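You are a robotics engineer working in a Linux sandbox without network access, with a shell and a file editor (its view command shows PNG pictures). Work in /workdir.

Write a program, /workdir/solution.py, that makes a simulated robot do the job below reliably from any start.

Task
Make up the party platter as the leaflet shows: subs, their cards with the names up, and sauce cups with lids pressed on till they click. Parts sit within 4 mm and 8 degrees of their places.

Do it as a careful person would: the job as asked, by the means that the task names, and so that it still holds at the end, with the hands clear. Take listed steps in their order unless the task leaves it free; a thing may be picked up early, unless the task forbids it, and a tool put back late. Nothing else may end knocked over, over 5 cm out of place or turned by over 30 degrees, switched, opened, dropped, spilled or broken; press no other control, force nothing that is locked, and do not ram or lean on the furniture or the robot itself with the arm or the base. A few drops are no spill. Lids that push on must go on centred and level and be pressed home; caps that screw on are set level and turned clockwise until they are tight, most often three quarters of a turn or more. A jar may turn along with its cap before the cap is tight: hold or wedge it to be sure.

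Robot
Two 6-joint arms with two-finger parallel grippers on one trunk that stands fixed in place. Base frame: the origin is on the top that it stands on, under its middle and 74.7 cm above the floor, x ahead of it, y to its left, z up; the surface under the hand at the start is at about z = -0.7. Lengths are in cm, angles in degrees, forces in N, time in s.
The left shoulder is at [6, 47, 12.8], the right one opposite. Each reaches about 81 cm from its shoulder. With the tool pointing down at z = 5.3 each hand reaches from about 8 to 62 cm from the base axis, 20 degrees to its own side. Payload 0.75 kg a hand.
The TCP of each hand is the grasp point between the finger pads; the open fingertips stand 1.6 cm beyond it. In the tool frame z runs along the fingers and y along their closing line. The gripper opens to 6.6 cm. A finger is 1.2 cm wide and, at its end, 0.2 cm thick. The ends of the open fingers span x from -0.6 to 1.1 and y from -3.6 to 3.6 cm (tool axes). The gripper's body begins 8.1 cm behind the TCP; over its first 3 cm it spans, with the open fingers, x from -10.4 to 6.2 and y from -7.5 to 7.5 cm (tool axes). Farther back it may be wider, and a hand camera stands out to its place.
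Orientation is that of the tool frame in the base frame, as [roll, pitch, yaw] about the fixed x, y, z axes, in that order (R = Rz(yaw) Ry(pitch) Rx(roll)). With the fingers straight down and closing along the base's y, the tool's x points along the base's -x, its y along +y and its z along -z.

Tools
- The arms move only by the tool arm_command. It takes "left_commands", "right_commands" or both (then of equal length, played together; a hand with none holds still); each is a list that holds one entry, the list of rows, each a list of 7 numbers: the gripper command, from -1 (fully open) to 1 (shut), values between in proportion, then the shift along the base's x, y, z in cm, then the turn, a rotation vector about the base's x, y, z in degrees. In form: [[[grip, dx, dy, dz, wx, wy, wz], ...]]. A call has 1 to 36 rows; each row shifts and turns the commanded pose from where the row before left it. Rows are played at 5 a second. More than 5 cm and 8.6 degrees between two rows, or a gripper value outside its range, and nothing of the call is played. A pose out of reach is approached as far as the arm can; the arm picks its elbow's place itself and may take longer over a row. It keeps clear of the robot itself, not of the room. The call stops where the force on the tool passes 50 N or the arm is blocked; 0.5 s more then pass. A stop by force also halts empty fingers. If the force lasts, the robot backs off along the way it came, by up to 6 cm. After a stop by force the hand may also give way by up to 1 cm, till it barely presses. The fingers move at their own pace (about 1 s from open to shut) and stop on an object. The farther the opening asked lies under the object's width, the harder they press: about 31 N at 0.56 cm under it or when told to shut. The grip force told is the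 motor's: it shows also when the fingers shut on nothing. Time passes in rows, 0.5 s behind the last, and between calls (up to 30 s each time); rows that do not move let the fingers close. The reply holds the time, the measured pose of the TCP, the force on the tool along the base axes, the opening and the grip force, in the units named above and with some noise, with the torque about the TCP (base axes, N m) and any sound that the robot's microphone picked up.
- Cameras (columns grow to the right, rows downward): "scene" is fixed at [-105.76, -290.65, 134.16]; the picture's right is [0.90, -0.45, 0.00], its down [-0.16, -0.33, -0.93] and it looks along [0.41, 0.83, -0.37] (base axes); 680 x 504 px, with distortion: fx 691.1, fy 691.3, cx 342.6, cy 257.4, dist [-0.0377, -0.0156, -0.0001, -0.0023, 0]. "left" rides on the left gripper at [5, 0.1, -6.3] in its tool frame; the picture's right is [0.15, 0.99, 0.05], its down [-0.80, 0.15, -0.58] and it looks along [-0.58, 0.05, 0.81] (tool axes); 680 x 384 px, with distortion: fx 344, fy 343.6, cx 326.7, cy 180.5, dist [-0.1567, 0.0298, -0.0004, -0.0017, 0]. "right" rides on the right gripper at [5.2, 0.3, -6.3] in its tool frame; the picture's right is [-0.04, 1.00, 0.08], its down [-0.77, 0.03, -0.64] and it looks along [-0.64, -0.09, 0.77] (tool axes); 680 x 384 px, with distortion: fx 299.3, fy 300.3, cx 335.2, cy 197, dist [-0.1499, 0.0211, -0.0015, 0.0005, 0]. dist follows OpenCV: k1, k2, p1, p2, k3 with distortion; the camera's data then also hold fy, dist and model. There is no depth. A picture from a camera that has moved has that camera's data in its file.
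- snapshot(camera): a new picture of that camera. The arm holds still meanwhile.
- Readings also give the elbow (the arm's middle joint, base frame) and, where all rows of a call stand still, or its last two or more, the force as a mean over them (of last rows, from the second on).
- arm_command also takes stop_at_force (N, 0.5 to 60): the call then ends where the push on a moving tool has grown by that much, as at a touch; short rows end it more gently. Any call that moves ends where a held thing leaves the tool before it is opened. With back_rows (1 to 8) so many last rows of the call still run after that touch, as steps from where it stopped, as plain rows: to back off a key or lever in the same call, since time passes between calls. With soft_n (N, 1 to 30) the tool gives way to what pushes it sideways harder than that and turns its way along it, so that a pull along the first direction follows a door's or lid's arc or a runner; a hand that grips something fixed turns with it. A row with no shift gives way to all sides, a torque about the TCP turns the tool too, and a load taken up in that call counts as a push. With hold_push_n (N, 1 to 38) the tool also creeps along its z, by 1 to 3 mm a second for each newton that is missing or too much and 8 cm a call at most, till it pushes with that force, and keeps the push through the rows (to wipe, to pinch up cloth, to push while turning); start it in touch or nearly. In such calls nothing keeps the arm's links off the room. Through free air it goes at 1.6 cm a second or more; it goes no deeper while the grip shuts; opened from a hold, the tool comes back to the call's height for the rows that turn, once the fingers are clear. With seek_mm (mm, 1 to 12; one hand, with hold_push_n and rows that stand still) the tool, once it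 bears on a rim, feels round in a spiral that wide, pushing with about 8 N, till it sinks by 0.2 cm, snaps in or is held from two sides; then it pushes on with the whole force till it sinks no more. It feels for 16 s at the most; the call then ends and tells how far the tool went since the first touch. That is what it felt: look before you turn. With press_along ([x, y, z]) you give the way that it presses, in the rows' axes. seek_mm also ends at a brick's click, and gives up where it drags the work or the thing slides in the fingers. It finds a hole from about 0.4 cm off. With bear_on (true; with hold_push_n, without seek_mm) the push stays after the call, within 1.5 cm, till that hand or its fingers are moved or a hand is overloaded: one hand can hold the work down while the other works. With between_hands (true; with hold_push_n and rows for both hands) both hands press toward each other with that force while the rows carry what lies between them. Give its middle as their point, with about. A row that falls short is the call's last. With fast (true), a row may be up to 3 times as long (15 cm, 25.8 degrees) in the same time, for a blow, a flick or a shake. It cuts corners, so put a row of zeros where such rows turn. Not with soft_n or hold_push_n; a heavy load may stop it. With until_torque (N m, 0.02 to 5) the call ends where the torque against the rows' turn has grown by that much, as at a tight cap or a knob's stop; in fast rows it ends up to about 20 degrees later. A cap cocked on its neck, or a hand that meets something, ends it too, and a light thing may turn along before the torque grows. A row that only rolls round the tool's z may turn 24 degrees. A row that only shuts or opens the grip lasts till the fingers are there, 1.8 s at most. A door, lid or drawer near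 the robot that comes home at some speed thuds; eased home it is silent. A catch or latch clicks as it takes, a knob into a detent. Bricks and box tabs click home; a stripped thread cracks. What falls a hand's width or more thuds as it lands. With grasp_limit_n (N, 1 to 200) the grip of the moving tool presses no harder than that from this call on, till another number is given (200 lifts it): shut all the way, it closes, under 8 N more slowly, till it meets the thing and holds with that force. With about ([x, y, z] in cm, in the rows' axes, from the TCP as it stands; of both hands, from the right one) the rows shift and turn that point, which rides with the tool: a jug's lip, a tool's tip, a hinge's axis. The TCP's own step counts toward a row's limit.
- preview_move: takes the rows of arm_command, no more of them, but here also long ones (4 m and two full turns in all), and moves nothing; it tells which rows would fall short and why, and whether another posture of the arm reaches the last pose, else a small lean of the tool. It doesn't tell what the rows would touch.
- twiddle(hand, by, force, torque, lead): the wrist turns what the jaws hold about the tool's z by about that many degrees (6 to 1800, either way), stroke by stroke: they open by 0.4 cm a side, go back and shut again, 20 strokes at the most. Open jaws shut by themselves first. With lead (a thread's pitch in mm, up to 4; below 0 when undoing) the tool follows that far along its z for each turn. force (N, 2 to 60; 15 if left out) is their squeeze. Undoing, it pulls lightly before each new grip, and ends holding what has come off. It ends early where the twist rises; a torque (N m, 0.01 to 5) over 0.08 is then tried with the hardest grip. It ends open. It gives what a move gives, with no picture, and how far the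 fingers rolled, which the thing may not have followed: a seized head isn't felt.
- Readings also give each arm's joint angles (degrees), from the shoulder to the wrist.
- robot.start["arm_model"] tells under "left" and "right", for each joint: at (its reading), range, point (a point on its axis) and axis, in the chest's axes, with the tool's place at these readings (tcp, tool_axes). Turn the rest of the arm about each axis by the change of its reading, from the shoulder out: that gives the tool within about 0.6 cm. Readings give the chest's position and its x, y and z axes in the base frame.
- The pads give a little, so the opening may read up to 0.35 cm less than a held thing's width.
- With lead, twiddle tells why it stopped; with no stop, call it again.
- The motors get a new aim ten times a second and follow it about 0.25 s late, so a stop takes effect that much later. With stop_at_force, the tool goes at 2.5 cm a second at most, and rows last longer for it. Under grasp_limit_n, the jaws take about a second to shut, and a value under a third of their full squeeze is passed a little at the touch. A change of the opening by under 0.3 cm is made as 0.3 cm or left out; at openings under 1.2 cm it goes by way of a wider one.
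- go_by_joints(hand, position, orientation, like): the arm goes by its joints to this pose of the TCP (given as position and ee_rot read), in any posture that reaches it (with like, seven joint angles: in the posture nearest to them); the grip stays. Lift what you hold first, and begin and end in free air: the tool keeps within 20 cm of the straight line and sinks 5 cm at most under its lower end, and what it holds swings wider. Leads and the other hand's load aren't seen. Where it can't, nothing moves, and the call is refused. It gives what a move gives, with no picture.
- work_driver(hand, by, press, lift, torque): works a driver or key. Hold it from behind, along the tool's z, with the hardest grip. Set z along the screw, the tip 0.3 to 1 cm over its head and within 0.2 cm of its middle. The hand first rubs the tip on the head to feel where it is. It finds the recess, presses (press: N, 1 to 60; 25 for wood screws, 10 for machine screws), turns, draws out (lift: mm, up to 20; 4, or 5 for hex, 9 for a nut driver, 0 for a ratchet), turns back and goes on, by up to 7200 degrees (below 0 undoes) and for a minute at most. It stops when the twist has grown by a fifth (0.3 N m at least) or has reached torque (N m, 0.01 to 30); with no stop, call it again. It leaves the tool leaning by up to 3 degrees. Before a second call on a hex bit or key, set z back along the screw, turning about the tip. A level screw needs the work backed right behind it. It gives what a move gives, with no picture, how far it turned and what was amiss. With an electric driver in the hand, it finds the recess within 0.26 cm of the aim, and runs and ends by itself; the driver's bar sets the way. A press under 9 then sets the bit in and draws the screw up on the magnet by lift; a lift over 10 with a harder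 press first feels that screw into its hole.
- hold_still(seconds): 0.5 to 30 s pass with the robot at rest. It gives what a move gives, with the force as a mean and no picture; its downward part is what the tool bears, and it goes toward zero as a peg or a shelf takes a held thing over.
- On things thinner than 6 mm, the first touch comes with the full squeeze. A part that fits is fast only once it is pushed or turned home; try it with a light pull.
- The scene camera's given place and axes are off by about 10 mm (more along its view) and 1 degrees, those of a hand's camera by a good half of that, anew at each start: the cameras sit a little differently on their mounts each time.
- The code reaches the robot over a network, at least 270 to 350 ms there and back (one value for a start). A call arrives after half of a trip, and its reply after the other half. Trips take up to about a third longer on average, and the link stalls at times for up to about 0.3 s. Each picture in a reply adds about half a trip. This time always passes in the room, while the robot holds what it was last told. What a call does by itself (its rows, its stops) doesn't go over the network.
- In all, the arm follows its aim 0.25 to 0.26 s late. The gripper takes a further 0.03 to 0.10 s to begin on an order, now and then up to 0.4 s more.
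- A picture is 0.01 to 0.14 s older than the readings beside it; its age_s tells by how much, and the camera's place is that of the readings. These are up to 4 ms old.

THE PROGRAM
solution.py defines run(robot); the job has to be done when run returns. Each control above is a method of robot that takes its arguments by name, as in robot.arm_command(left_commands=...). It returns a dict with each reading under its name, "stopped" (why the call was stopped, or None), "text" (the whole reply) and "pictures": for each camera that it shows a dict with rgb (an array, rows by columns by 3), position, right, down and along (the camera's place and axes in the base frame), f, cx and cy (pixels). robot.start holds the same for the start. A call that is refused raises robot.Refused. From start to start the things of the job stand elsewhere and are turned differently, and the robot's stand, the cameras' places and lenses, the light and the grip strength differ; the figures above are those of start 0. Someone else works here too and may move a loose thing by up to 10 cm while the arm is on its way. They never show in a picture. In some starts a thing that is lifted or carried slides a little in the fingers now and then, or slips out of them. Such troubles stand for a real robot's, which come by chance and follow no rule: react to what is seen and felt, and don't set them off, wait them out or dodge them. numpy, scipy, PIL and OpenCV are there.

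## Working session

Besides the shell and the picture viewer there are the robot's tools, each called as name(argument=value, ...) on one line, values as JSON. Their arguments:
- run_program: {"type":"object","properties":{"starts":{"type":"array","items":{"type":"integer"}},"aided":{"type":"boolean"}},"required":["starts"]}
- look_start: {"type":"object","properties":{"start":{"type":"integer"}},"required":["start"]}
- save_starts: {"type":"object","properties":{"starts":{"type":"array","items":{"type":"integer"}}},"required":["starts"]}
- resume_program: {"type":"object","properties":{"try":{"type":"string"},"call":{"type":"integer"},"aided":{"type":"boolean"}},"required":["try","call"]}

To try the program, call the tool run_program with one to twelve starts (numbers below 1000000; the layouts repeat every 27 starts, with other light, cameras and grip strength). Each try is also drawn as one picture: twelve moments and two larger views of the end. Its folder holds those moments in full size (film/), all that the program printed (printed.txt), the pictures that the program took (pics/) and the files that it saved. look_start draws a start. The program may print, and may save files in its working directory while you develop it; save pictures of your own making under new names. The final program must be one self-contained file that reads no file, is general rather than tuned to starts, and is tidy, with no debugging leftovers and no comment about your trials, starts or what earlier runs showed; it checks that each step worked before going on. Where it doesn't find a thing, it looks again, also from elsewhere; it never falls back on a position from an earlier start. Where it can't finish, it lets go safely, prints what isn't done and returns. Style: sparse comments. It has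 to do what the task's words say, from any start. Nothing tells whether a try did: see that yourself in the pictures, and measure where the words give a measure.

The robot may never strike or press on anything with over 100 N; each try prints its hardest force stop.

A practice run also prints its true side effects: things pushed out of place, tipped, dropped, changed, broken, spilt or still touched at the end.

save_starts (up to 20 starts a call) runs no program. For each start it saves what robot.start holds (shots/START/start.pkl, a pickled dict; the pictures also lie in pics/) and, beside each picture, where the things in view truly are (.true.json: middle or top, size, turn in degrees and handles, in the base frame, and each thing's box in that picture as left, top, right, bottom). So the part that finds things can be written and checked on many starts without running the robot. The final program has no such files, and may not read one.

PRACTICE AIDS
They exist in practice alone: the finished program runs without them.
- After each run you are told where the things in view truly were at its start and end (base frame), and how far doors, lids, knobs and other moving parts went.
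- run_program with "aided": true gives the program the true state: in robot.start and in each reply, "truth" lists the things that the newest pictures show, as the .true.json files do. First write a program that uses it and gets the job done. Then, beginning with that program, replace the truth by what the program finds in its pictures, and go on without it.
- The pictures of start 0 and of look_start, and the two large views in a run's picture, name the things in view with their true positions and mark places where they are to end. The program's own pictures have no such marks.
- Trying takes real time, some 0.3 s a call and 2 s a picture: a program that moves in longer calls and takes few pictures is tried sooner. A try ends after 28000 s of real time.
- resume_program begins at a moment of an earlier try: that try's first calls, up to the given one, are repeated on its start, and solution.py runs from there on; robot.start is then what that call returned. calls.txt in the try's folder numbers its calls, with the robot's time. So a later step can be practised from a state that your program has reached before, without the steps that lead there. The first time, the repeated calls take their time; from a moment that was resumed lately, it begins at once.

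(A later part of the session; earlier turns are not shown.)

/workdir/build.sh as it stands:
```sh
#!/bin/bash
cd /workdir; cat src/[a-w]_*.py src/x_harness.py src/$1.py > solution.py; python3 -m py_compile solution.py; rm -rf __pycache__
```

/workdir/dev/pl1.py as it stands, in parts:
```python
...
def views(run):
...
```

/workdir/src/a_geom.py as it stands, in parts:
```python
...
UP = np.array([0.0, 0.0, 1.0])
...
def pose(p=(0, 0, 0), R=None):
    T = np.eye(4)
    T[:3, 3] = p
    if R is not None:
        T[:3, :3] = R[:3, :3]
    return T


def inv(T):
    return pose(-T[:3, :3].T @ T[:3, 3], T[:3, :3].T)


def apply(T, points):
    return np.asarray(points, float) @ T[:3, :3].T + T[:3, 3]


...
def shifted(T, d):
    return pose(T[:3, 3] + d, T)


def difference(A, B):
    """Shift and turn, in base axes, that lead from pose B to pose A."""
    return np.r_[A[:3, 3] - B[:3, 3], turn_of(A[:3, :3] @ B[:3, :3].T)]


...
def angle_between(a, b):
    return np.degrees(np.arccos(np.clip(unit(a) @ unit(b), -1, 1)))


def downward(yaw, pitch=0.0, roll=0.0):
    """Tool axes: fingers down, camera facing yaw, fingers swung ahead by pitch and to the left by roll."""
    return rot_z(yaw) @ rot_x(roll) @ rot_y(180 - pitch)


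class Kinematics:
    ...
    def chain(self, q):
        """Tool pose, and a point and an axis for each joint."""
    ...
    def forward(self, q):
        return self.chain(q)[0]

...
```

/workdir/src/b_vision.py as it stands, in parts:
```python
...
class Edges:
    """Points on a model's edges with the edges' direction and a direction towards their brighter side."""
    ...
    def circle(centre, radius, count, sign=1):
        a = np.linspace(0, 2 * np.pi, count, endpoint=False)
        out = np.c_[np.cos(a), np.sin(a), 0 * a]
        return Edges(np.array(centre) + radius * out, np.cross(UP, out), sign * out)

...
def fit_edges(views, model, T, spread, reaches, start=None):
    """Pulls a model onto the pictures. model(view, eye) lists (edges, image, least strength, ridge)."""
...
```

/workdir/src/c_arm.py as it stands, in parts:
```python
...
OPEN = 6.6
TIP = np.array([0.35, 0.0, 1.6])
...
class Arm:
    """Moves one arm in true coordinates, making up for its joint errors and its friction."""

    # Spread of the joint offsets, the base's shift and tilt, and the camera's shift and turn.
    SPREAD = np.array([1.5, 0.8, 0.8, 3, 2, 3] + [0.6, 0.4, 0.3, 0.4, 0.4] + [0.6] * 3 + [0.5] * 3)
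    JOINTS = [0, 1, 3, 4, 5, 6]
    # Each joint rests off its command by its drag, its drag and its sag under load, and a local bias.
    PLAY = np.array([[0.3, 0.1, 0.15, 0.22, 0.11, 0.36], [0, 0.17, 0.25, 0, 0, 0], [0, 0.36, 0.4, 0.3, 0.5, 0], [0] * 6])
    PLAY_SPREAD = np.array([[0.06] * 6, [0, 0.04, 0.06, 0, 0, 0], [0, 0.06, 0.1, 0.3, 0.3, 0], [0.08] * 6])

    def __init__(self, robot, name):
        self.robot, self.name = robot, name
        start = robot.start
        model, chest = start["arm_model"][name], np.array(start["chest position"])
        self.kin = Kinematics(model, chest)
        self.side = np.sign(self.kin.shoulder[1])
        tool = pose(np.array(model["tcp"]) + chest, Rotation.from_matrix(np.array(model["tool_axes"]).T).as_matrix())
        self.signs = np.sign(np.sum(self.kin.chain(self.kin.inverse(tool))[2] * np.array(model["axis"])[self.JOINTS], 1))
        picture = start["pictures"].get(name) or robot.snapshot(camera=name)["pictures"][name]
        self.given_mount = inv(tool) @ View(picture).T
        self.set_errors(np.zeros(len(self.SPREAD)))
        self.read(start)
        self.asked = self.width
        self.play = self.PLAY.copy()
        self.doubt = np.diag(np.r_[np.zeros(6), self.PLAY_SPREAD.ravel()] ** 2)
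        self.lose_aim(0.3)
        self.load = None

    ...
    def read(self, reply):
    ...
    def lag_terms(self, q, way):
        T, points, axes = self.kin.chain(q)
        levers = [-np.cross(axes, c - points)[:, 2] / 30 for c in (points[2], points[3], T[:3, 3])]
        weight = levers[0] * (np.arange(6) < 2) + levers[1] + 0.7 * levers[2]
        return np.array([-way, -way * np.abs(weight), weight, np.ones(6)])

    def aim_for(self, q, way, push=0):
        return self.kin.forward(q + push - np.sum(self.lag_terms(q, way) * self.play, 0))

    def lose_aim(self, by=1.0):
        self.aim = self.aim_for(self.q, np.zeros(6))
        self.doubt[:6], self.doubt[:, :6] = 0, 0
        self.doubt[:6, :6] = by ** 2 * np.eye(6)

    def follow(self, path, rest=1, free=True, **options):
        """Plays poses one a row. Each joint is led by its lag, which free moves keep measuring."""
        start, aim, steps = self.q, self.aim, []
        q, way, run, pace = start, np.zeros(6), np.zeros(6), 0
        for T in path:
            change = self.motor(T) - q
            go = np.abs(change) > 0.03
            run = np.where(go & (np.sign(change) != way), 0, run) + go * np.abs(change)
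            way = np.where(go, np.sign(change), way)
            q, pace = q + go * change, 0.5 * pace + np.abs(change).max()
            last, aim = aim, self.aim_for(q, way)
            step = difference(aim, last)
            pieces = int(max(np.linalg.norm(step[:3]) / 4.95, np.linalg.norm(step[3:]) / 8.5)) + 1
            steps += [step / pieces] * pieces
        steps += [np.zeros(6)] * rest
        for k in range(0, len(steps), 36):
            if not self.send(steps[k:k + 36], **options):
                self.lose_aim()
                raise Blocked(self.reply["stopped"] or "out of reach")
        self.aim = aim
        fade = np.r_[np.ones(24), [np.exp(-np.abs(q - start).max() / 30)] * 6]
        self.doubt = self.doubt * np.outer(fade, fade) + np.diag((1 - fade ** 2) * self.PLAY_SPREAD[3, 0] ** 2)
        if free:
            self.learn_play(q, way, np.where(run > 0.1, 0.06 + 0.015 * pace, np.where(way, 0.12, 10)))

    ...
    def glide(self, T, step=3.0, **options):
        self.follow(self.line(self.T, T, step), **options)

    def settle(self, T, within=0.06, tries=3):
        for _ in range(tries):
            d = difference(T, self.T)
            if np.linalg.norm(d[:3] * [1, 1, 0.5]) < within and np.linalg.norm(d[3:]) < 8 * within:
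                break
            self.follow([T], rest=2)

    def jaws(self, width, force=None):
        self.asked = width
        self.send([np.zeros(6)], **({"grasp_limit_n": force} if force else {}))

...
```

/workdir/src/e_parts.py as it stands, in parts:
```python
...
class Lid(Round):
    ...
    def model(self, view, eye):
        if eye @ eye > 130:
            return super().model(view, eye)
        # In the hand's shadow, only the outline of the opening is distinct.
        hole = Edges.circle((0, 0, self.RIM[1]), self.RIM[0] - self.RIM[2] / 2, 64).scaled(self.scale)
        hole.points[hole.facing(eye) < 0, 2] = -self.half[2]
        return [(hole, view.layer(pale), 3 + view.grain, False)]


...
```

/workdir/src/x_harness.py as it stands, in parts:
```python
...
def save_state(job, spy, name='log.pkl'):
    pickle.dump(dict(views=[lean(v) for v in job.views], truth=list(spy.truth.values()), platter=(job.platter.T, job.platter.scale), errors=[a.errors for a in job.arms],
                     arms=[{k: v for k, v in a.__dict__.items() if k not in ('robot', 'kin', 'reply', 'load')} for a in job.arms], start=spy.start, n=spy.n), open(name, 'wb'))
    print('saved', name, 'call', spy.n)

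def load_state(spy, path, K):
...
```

```bash
cd /workdir && python3 - <<'E'
s=open('src/c_arm.py').read()
s=s.replace('''    def __init__(self, robot, name):''','''    STIFFNESS = np.radians([6000, 27000, 25000, 8000, 8000, 1500])

    def __init__(self, robot, name):''').replace("[0.08] * 6])\n\n    STIFF","[0.08] * 6])\n    STIFF")
s=s.replace('''    def aim_for(self, q, way, push=0):
        return self.kin.forward(q + push - np.sum(self.lag_terms(q, way) * self.play, 0))
''','''    def aim_for(self, q, way, push=0.0):
        """What to command for the joints to come to q, with the fingertips pushing straight down."""
        T, points, axes = self.kin.chain(q)
        strain = -push * np.cross(axes, apply(T, TIP) - points)[:, 2] / self.STIFFNESS
        return self.kin.forward(q + strain - np.sum(self.lag_terms(q, way) * self.play, 0))
''')
s=s.replace("def follow(self, path, rest=1, free=True, **options):","def follow(self, path, rest=1, free=True, push=0.0, **options):")
s=s.replace("last, aim = aim, self.aim_for(q, way)","last, aim = aim, self.aim_for(q, way, push)")
open('src/c_arm.py','w').write(s)
s=open('src/e_parts.py').read()
s=s.replace("hole = Edges.circle((0, 0, self.RIM[1]), self.RIM[0] - self.RIM[2] / 2, 64)","hole = Edges.circle((0, 0, self.RIM[1]), 2.73, 64)")
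open('src/e_parts.py','w').write(s)
E
cat > src/x_e7.py <<'E'

def main(spy):
    now = spy.start
    job = load_state(spy, '/workdir/runs/017_start0/lid.pkl', Survey)
    L, R = job.arms; pl = job.platter; s = pl.scale
    v = [v for v in job.views if v.tag == 'over'][-1]; job.views = []
    R.read(now); R.asked = 0; R.lose_aim(0.2)
    lid = Lid(v.part[2], s); cup = np.array([27.18, -16.07, 1.43])
    def look(tag, spread):
        v = R.look(); job.views.append(v); v.tag = tag; v.part = ('Lid', None, lid.T, None)
        f = fit_edges([v], lid.model, lid.T, spread, (14, 9, 6, 4)); lid.T = f.T
        c = [t for t in spy.last if 'garlic' in t['name']][0]['centre']
        t = min((t for t in spy.last if 'lid' in t['name']), key=lambda t: np.linalg.norm(t['centre'] - lid.at))
        print('  ', tag, f.hits, round(f.share, 2), 'seen', lid.at - cup, round(angle_between(lid.T[:3, 2], UP), 1), 'true', np.array(t['centre']) - c, t['tilt'], c, 'H', (inv(v.tool) @ lid.T)[:3, 3])
    look('held', (.3, .3, .3, 3, 3, .01)); H = inv(R.T) @ pose(lid.at)
    offs = ((0, 0), (0.2, 0), (0, 0.3), (-0.3, -0.3), (0.55, 0), (0.12, 0.12))
    for off in offs:
        print('off', off)
        D = pose(cup + (*off, 1.8 * s + 0.5 * s)) @ inv(H)
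        R.glide(shifted(D, 0.4 * UP), 0.5); R.settle(shifted(D, 0.4 * UP))
        R.glide(shifted(D, -0.2 * UP), 0.2, free=False, rest=2); print('   err', difference(R.T, shifted(D, -0.2 * UP)))
        lid.T = R.T @ H; look('down', (.3, .3, .3, 3, 3, .01))
        R.jaws(OPEN); R.glide(shifted(D, 3 * UP), 1); look('free', (.3, .3, .3, 5, 5, .01))
        if off is offs[-1]: break
        G = pose(lid.at) @ inv(H); R.settle(shifted(G, 2 * UP)); R.glide(G, 0.5); R.settle(G); R.jaws(0, 4.5)
        R.glide(shifted(G, 2.5 * UP), 0.5); lid.T = R.T @ H; look('held', (.3, .3, .3, 5, 5, .01)); H = inv(R.T) @ pose(lid.at)
    R.jaws(0, 200)
    Rr = downward(55, 30); T = pose(cup + (1.8 * s + 0.55) * UP - Rr @ (0.86, 0, 1.6), Rr)
    R.glide(shifted(T, 1.5 * UP)); R.settle(shifted(T, 0.5 * UP)); R.glide(T, 0.2, free=False)
    for F in (4, 8, 12, 16, 24, 32):
        R.follow([shifted(T, -0.1 * UP)], rest=2, free=False, push=F); print(F, difference(R.T, T), R.force, R.heard)
    R.follow([T]); R.glide(shifted(T, 4 * UP)); R.jaws(OPEN); R.glide(shifted(D, 3 * UP), 1); look('free', (.3, .3, .3, 5, 5, .01))
    save_state(job, spy)
E
./build.sh x_e7
```

```text
(no output)
```

resume_program(try="017_start0", call=188, aided=true)

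```text
start 0: the program ran to its end; ended at 422 s after 94 calls; force stops 0; side effects: none; picture: runs/019_start0/film.png
truly, at the start (base frame, cm): party platter middle [35.4, -4.3, 0.1], turned -88.0 degrees; ham sub middle [12.6, -1.2, 1.8], turned 5.0 degrees; ham sub middle [44.1, 43.9, 2.3], turned -166.0 degrees; ham card middle [41.7, -28.9, 3.6], turned -102.0 degrees; turkey sub middle [31.3, 20.2, 3.0], turned 2.0 degrees; turkey sub middle [41.3, 20.1, 3.0], turned 88.0 degrees; turkey card middle [51.0, -30.9, 3.6], turned -102.0 degrees; veggie sub middle [43.7, 31.0, 3.0], turned 176.0 degrees; veggie sub middle [24.3, 34.8, 3.0], turned 32.0 degrees; veggie card middle [46.3, -29.9, 3.6], turned -102.0 degrees; marinara sauce cup middle [28.2, -60.7, 1.0], turned -17.0 degrees; garlic sauce cup middle [19.7, -35.0, 1.0], turned -59.0 degrees; pesto sauce cup middle [17.9, -9.0, 1.0], turned -93.0 degrees; sauce lid middle [25.4, -48.9, -0.2], turned -170.0 degrees; sauce lid middle [59.9, -48.9, -0.2], turned 13.0 degrees; sauce lid middle [43.5, -44.8, -0.2], turned -66.0 degrees
truly, at the end (base frame, cm): party platter middle [35.4, -4.2, 0.1], turned -88.0 degrees; ham sub middle [12.6, -1.2, 1.8], turned 5.0 degrees; ham sub middle [44.1, 43.9, 2.3], turned -166.0 degrees; ham card middle [41.7, -28.9, 3.6], turned -102.0 degrees; turkey sub middle [31.3, 20.2, 3.0], turned 2.0 degrees; turkey sub middle [41.0, 6.3, 2.2], turned 92.0 degrees; turkey card middle [51.0, -30.9, 3.6], turned -102.0 degrees; veggie sub middle [43.7, 31.0, 3.0], turned 176.0 degrees; veggie sub middle [24.3, 34.8, 3.0], turned 32.0 degrees; veggie card middle [46.3, -29.9, 3.6], turned -102.0 degrees; marinara sauce cup middle [28.2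, -60.7, 1.0], turned -17.0 degrees; garlic sauce cup middle [27.0, -16.3, 1.5], turned -54.0 degrees; pesto sauce cup middle [17.9, -9.0, 1.0], turned -93.0 degrees; sauce lid middle [26.3, -10.5, 1.5], turned -163.0 degrees; sauce lid middle [59.9, -48.9, -0.2], turned 13.0 degrees; sauce lid middle [43.5, -44.8, -0.2], turned -66.0 degrees
```

```bash
cd /workdir/dev; R=$(ls ../runs | tail -1); echo $R; cat ../runs/$R/out.txt
```

```text
019_start0
   held 58 0.91 seen [ 0.09 -0.02  4.36] 1.1 true [ 0.1 -0.1  4.3] 1 [27.0, -16.3, 1.5] H [0.21 0.01 1.34]
off (0, 0)
   err [-0.03 -0.03 -0.05  0.01 -0.2   0.12]
   down 41 0.64 seen [ 0.03 -0.08  1.97] 1.8 true [ 0.  -0.1  2. ] 1 [27.0, -16.3, 1.5] H [ 0.19 -0.01  1.45]
   free 47 0.73 seen [ 0.01 -0.03  1.84] 7.7 true [0.  0.  1.8] 0 [27.0, -16.3, 1.5] H [ 0.31 -0.14  4.78]
   held 53 0.83 seen [0.08 0.   4.29] 0.8 true [0.2 0.2 4.2] 0 [26.9, -16.5, 1.5] H [0.23 0.01 1.37]
off (0.2, 0)
   err [ 0.03 -0.    0.05  0.06  0.04 -0.07]
   down 52 0.81 seen [ 0.18 -0.02  2.2 ] 1.4 true [0.2 0.1 2.1] 2 [27.0, -16.4, 1.5] H [0.26 0.   1.31]
   free 55 0.86 seen [ 0.07 -0.01  2.34] 1.3 true [0.  0.  1.8] 0 [27.0, -16.3, 1.5] H [ 0.41 -0.09  4.39]
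   held 57 0.89 seen [ 0.1  -0.07  4.57] 0.8 true [0.2 0.1 4.5] 0 [26.9, -16.5, 1.5] H [0.2  0.01 1.63]
off (0, 0.3)
   err [ 0.05 -0.04  0.15  0.05 -0.22  0.03]
   down 55 0.86 seen [0.05 0.28 2.33] 0.4 true [0.  0.4 2.2] 1 [27.0, -16.5, 1.5] H [0.2  0.   1.58]
   free 63 0.98 seen [0.05 0.28 2.35] 6.6 true [0.1 0.4 1.9] 8 [27.0, -16.5, 1.5] H [ 0.16 -0.01  4.51]
   held 12 0.3 seen [0.01 0.28 4.77] 3.6 true [-0.1  3.   1.3] 30 [26.9, -15.9, 1.5] H [0.27 0.03 1.81]
off (-0.3, -0.3)
   err [ 0.04  0.01 -0.    0.1   0.04 -0.04]
   down 8 0.2 seen [-0.28 -0.38  2.36] 1.9 true [-0.1  3.   1.3] 30 [26.9, -15.9, 1.5] H [ 0.3  -0.08  1.57]
   free 36 0.56 seen [-0.21  0.07  2.07] 6.8 true [-0.2  5.4  0.7] 29 [26.9, -15.9, 1.5] H [0.3  0.25 5.01]
   held 11 0.28 seen [-0.3   0.14  4.33] 1.7 true [-0.2  5.5  0.6] 24 [26.9, -16.0, 1.5] H [0.33 0.04 2.11]
off (0.55, 0)
   err [-0.07 -0.04  0.02  0.07  0.05 -0.03]
   down 44 0.98 seen [0.13 0.37 1.53] 2.1 true [-0.2  5.5  0.6] 24 [26.9, -16.0, 1.5] H [0.69 0.48 2.73]
   free 56 0.7 seen [0.05 0.36 0.83] 1.7 true [-0.2  5.5  0.6] 24 [26.9, -16.0, 1.5] H [0.88 0.34 6.64]
   held 58 1.0 seen [0.23 0.32 3.62] 1.6 true [-0.6  5.5 -2.6] 0 [26.9, -16.0, 4.1] H [ 0.18 -0.01  1.88]
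off (0.12, 0.12)
   err [ 0.07  0.07 -0.01 -0.1  -0.04  0.05]
   down 54 0.95 seen [0.16 0.2  2.11] 1.3 true [-0.6  5.6 -1. ] 0 [26.9, -16.1, 2.5] H [ 0.19 -0.01  1.86]
   free 30 0.31 seen [0.24 0.19 1.37] 9.5 true [-0.7  5.8  0. ] 0 [27.0, -16.3, 1.5] H [ 0.12 -0.12  5.92]
4 [-0.21 -0.16 -0.33 -0.21  0.7  -0.18] [ 1.14  2.99 -0.81] 
8 [-0.2  -0.16 -0.33 -0.27  0.6  -0.3 ] [ 0.99 -0.52 -0.1 ] 
12 [-0.25 -0.27 -0.38 -0.69  0.64  0.01] [0.13 0.58 0.72] 
16 [-0.24 -0.37 -0.48 -0.98  0.77 -0.19] [0.47 0.3  3.27] 
24 [-0.24 -0.4  -0.51 -1.04  0.69 -0.13] [1.76 1.73 9.63] 
32 [-0.26 -0.45 -0.54 -1.31  0.73  0.03] [ 1.64  1.61 15.45] 
   free 59 0.61 seen [ 0.26 -0.1   0.71] 3.8 true [-0.7  5.8  0. ] 0 [27.0, -16.3, 1.5] H [ 0.1  -0.45  6.4 ]
saved log.pkl call 290
```

```bash
cd /workdir; ls; wc -l src/*.py dev/*.py; cat build.sh; cat src/a_geom.py
```

```text
build.sh
dev
pics
runs
shots
solution.py
src
start0
   150 src/a_geom.py
   244 src/b_vision.py
   219 src/c_arm.py
   153 src/d_platter.py
   375 src/e_parts.py
    84 src/g_survey.py
    13 src/x_e4.py
    66 src/x_e5.py
    38 src/x_e6.py
    33 src/x_e7.py
    29 src/x_exp1.py
    49 src/x_exp2.py
    33 src/x_exp3.py
    45 src/x_harness.py
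    91 src/x_survey.py
    13 dev/chk.py
    21 dev/col1.py
    35 dev/common.py
    32 dev/cover.py
    23 dev/crops.py
    41 dev/det1.py
    27 dev/fg1.py
    26 dev/fg2.py
    29 dev/lay.py
    36 dev/leaf1.py
    16 dev/mont.py
    15 dev/ortho.py
    11 dev/ov.py
    69 dev/pl1.py
    53 dev/pl2.py
    44 dev/pl3.py
    39 dev/pl4.py
    32 dev/sag.py
    37 dev/sag2.py
    35 dev/shape.py
     6 dev/shape2.py
    33 dev/sub1.py
    15 dev/t.py
  2310 total
#!/bin/bash
cd /workdir; cat src/[a-w]_*.py src/x_harness.py src/$1.py > solution.py; python3 -m py_compile solution.py; rm -rf __pycache__
import copy
import itertools

import cv2
import numpy as np
from scipy import ndimage
from scipy.optimize import least_squares, linear_sum_assignment
from scipy.spatial.transform import Rotation

HANDS = ("left", "right")
UP = np.array([0.0, 0.0, 1.0])


# ---------------------------------------------------------------- geometry

def unit(v):
    v = np.asarray(v, float)
    return v / np.maximum(np.linalg.norm(v, axis=-1, keepdims=True), 1e-12)


def wrap(angle, period=360.0):
    return (angle + period / 2) % period - period / 2


def turn(vector):
    return cv2.Rodrigues(np.radians(np.asarray(vector, float)))[0]


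def turn_of(R):
    return Rotation.from_matrix(R[:3, :3]).as_rotvec(degrees=True)


def rot_x(a):
    c, s = np.cos(np.radians(a)), np.sin(np.radians(a))
    return np.array([[1, 0, 0], [0, c, -s], [0, s, c]])


def rot_y(a):
    c, s = np.cos(np.radians(a)), np.sin(np.radians(a))
    return np.array([[c, 0, s], [0, 1, 0], [-s, 0, c]])


def rot_z(a):
    c, s = np.cos(np.radians(a)), np.sin(np.radians(a))
    return np.array([[c, -s, 0], [s, c, 0], [0, 0, 1]])


def pose(p=(0, 0, 0), R=None):
    T = np.eye(4)
    T[:3, 3] = p
    if R is not None:
        T[:3, :3] = R[:3, :3]
    return T


def inv(T):
    return pose(-T[:3, :3].T @ T[:3, 3], T[:3, :3].T)


def apply(T, points):
    return np.asarray(points, float) @ T[:3, :3].T + T[:3, 3]


def placed(Ts, points):
    """The points as each of the poses carries them."""
    return np.asarray(points, float) @ np.swapaxes(Ts[:, :3, :3], 1, 2) + Ts[:, None, :3, 3]


def nudge(v):
    return pose(v[:3], turn(v[3:6]))


def shifted(T, d):
    return pose(T[:3, 3] + d, T)


def difference(A, B):
    """Shift and turn, in base axes, that lead from pose B to pose A."""
    return np.r_[A[:3, 3] - B[:3, 3], turn_of(A[:3, :3] @ B[:3, :3].T)]


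def moved(T, d):
    return pose(T[:3, 3] + d[:3], turn(d[3:]) @ T[:3, :3])


def bearing(v):
    return np.degrees(np.arctan2(v[1], v[0]))


def heading(a):
    return np.array([np.cos(np.radians(a)), np.sin(np.radians(a)), 0.0])


def angle_between(a, b):
    return np.degrees(np.arccos(np.clip(unit(a) @ unit(b), -1, 1)))


def downward(yaw, pitch=0.0, roll=0.0):
    """Tool axes: fingers down, camera facing yaw, fingers swung ahead by pitch and to the left by roll."""
    return rot_z(yaw) @ rot_x(roll) @ rot_y(180 - pitch)


class Kinematics:
    """Waist, shoulder, elbow and a spherical wrist; both arms count their angles alike."""

    def __init__(self, model, chest):
        points = np.array(model["point"]) + chest
        self.shoulder = points[1]
        upper = points[3] - points[1]
        self.upper = np.linalg.norm(upper)
        self.fore = np.linalg.norm(points[5] - points[3])
        self.hand = np.linalg.norm(np.array(model["tcp"]) + chest - points[5])
        out = heading(bearing(points[5] - points[1]))
        self.crank = np.degrees(np.arctan2(upper @ out, upper[2])) - model["at"][1]
        self.limits = np.array(model["range"])[[0, 1, 3, 4, 5, 6]]

    def chain(self, q):
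        """Tool pose, and a point and an axis for each joint."""
        R0 = rot_z(q[0])
        elbow = self.shoulder + (R0 @ rot_y(q[1] + self.crank))[:, 2] * self.upper
        R2 = R0 @ rot_y(q[1] + q[2])
        wrist = elbow + R2[:, 2] * self.fore
        R3 = R2 @ rot_z(q[3])
        R5 = R3 @ rot_y(q[4]) @ rot_z(q[5])
        points = np.array([self.shoulder, self.shoulder, elbow, wrist, wrist, wrist])
        axes = np.array([UP, R0[:, 1], R0[:, 1], R2[:, 2], R3[:, 1], R5[:, 2]])
        return pose(wrist + R5[:, 2] * self.hand, R5), points, axes

    def forward(self, q):
        return self.chain(q)[0]

    def slack(self, T):
        return self.upper + self.fore - np.linalg.norm(T[:3, 3] - T[:3, 2] * self.hand - self.shoulder)

    def inverse(self, T):
        w = T[:3, 3] - T[:3, 2] * self.hand - self.shoulder
        d = np.linalg.norm(w)
        bend = np.arccos(np.clip((d * d - self.upper ** 2 - self.fore ** 2) / (2 * self.upper * self.fore), -1, 1))
        lean = np.arccos(w[2] / d) - np.arctan2(self.fore * np.sin(bend), self.upper + self.fore * np.cos(bend))
        q0, q1, q2 = bearing(w), np.degrees(lean) - self.crank, np.degrees(bend) + self.crank
        M = (rot_z(q0) @ rot_y(q1 + q2)).T @ T[:3, :3]
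        q4 = np.degrees(np.arccos(np.clip(M[2, 2], -1, 1)))
        return np.array([q0, q1, q2, bearing(M[:, 2]), q4, bearing([-M[2, 0], M[2, 1]])])

    def reaches(self, T, slack=1.2, spare=5.0):
        if self.slack(T) < slack:
            return False
        q = self.inverse(T)
        inside = np.all(q > self.limits[:, 0] + spare) and np.all(q < self.limits[:, 1] - spare)
        return bool(inside and q[2] < 160 and q[4] > 15 and abs(q[3]) < 100)
```

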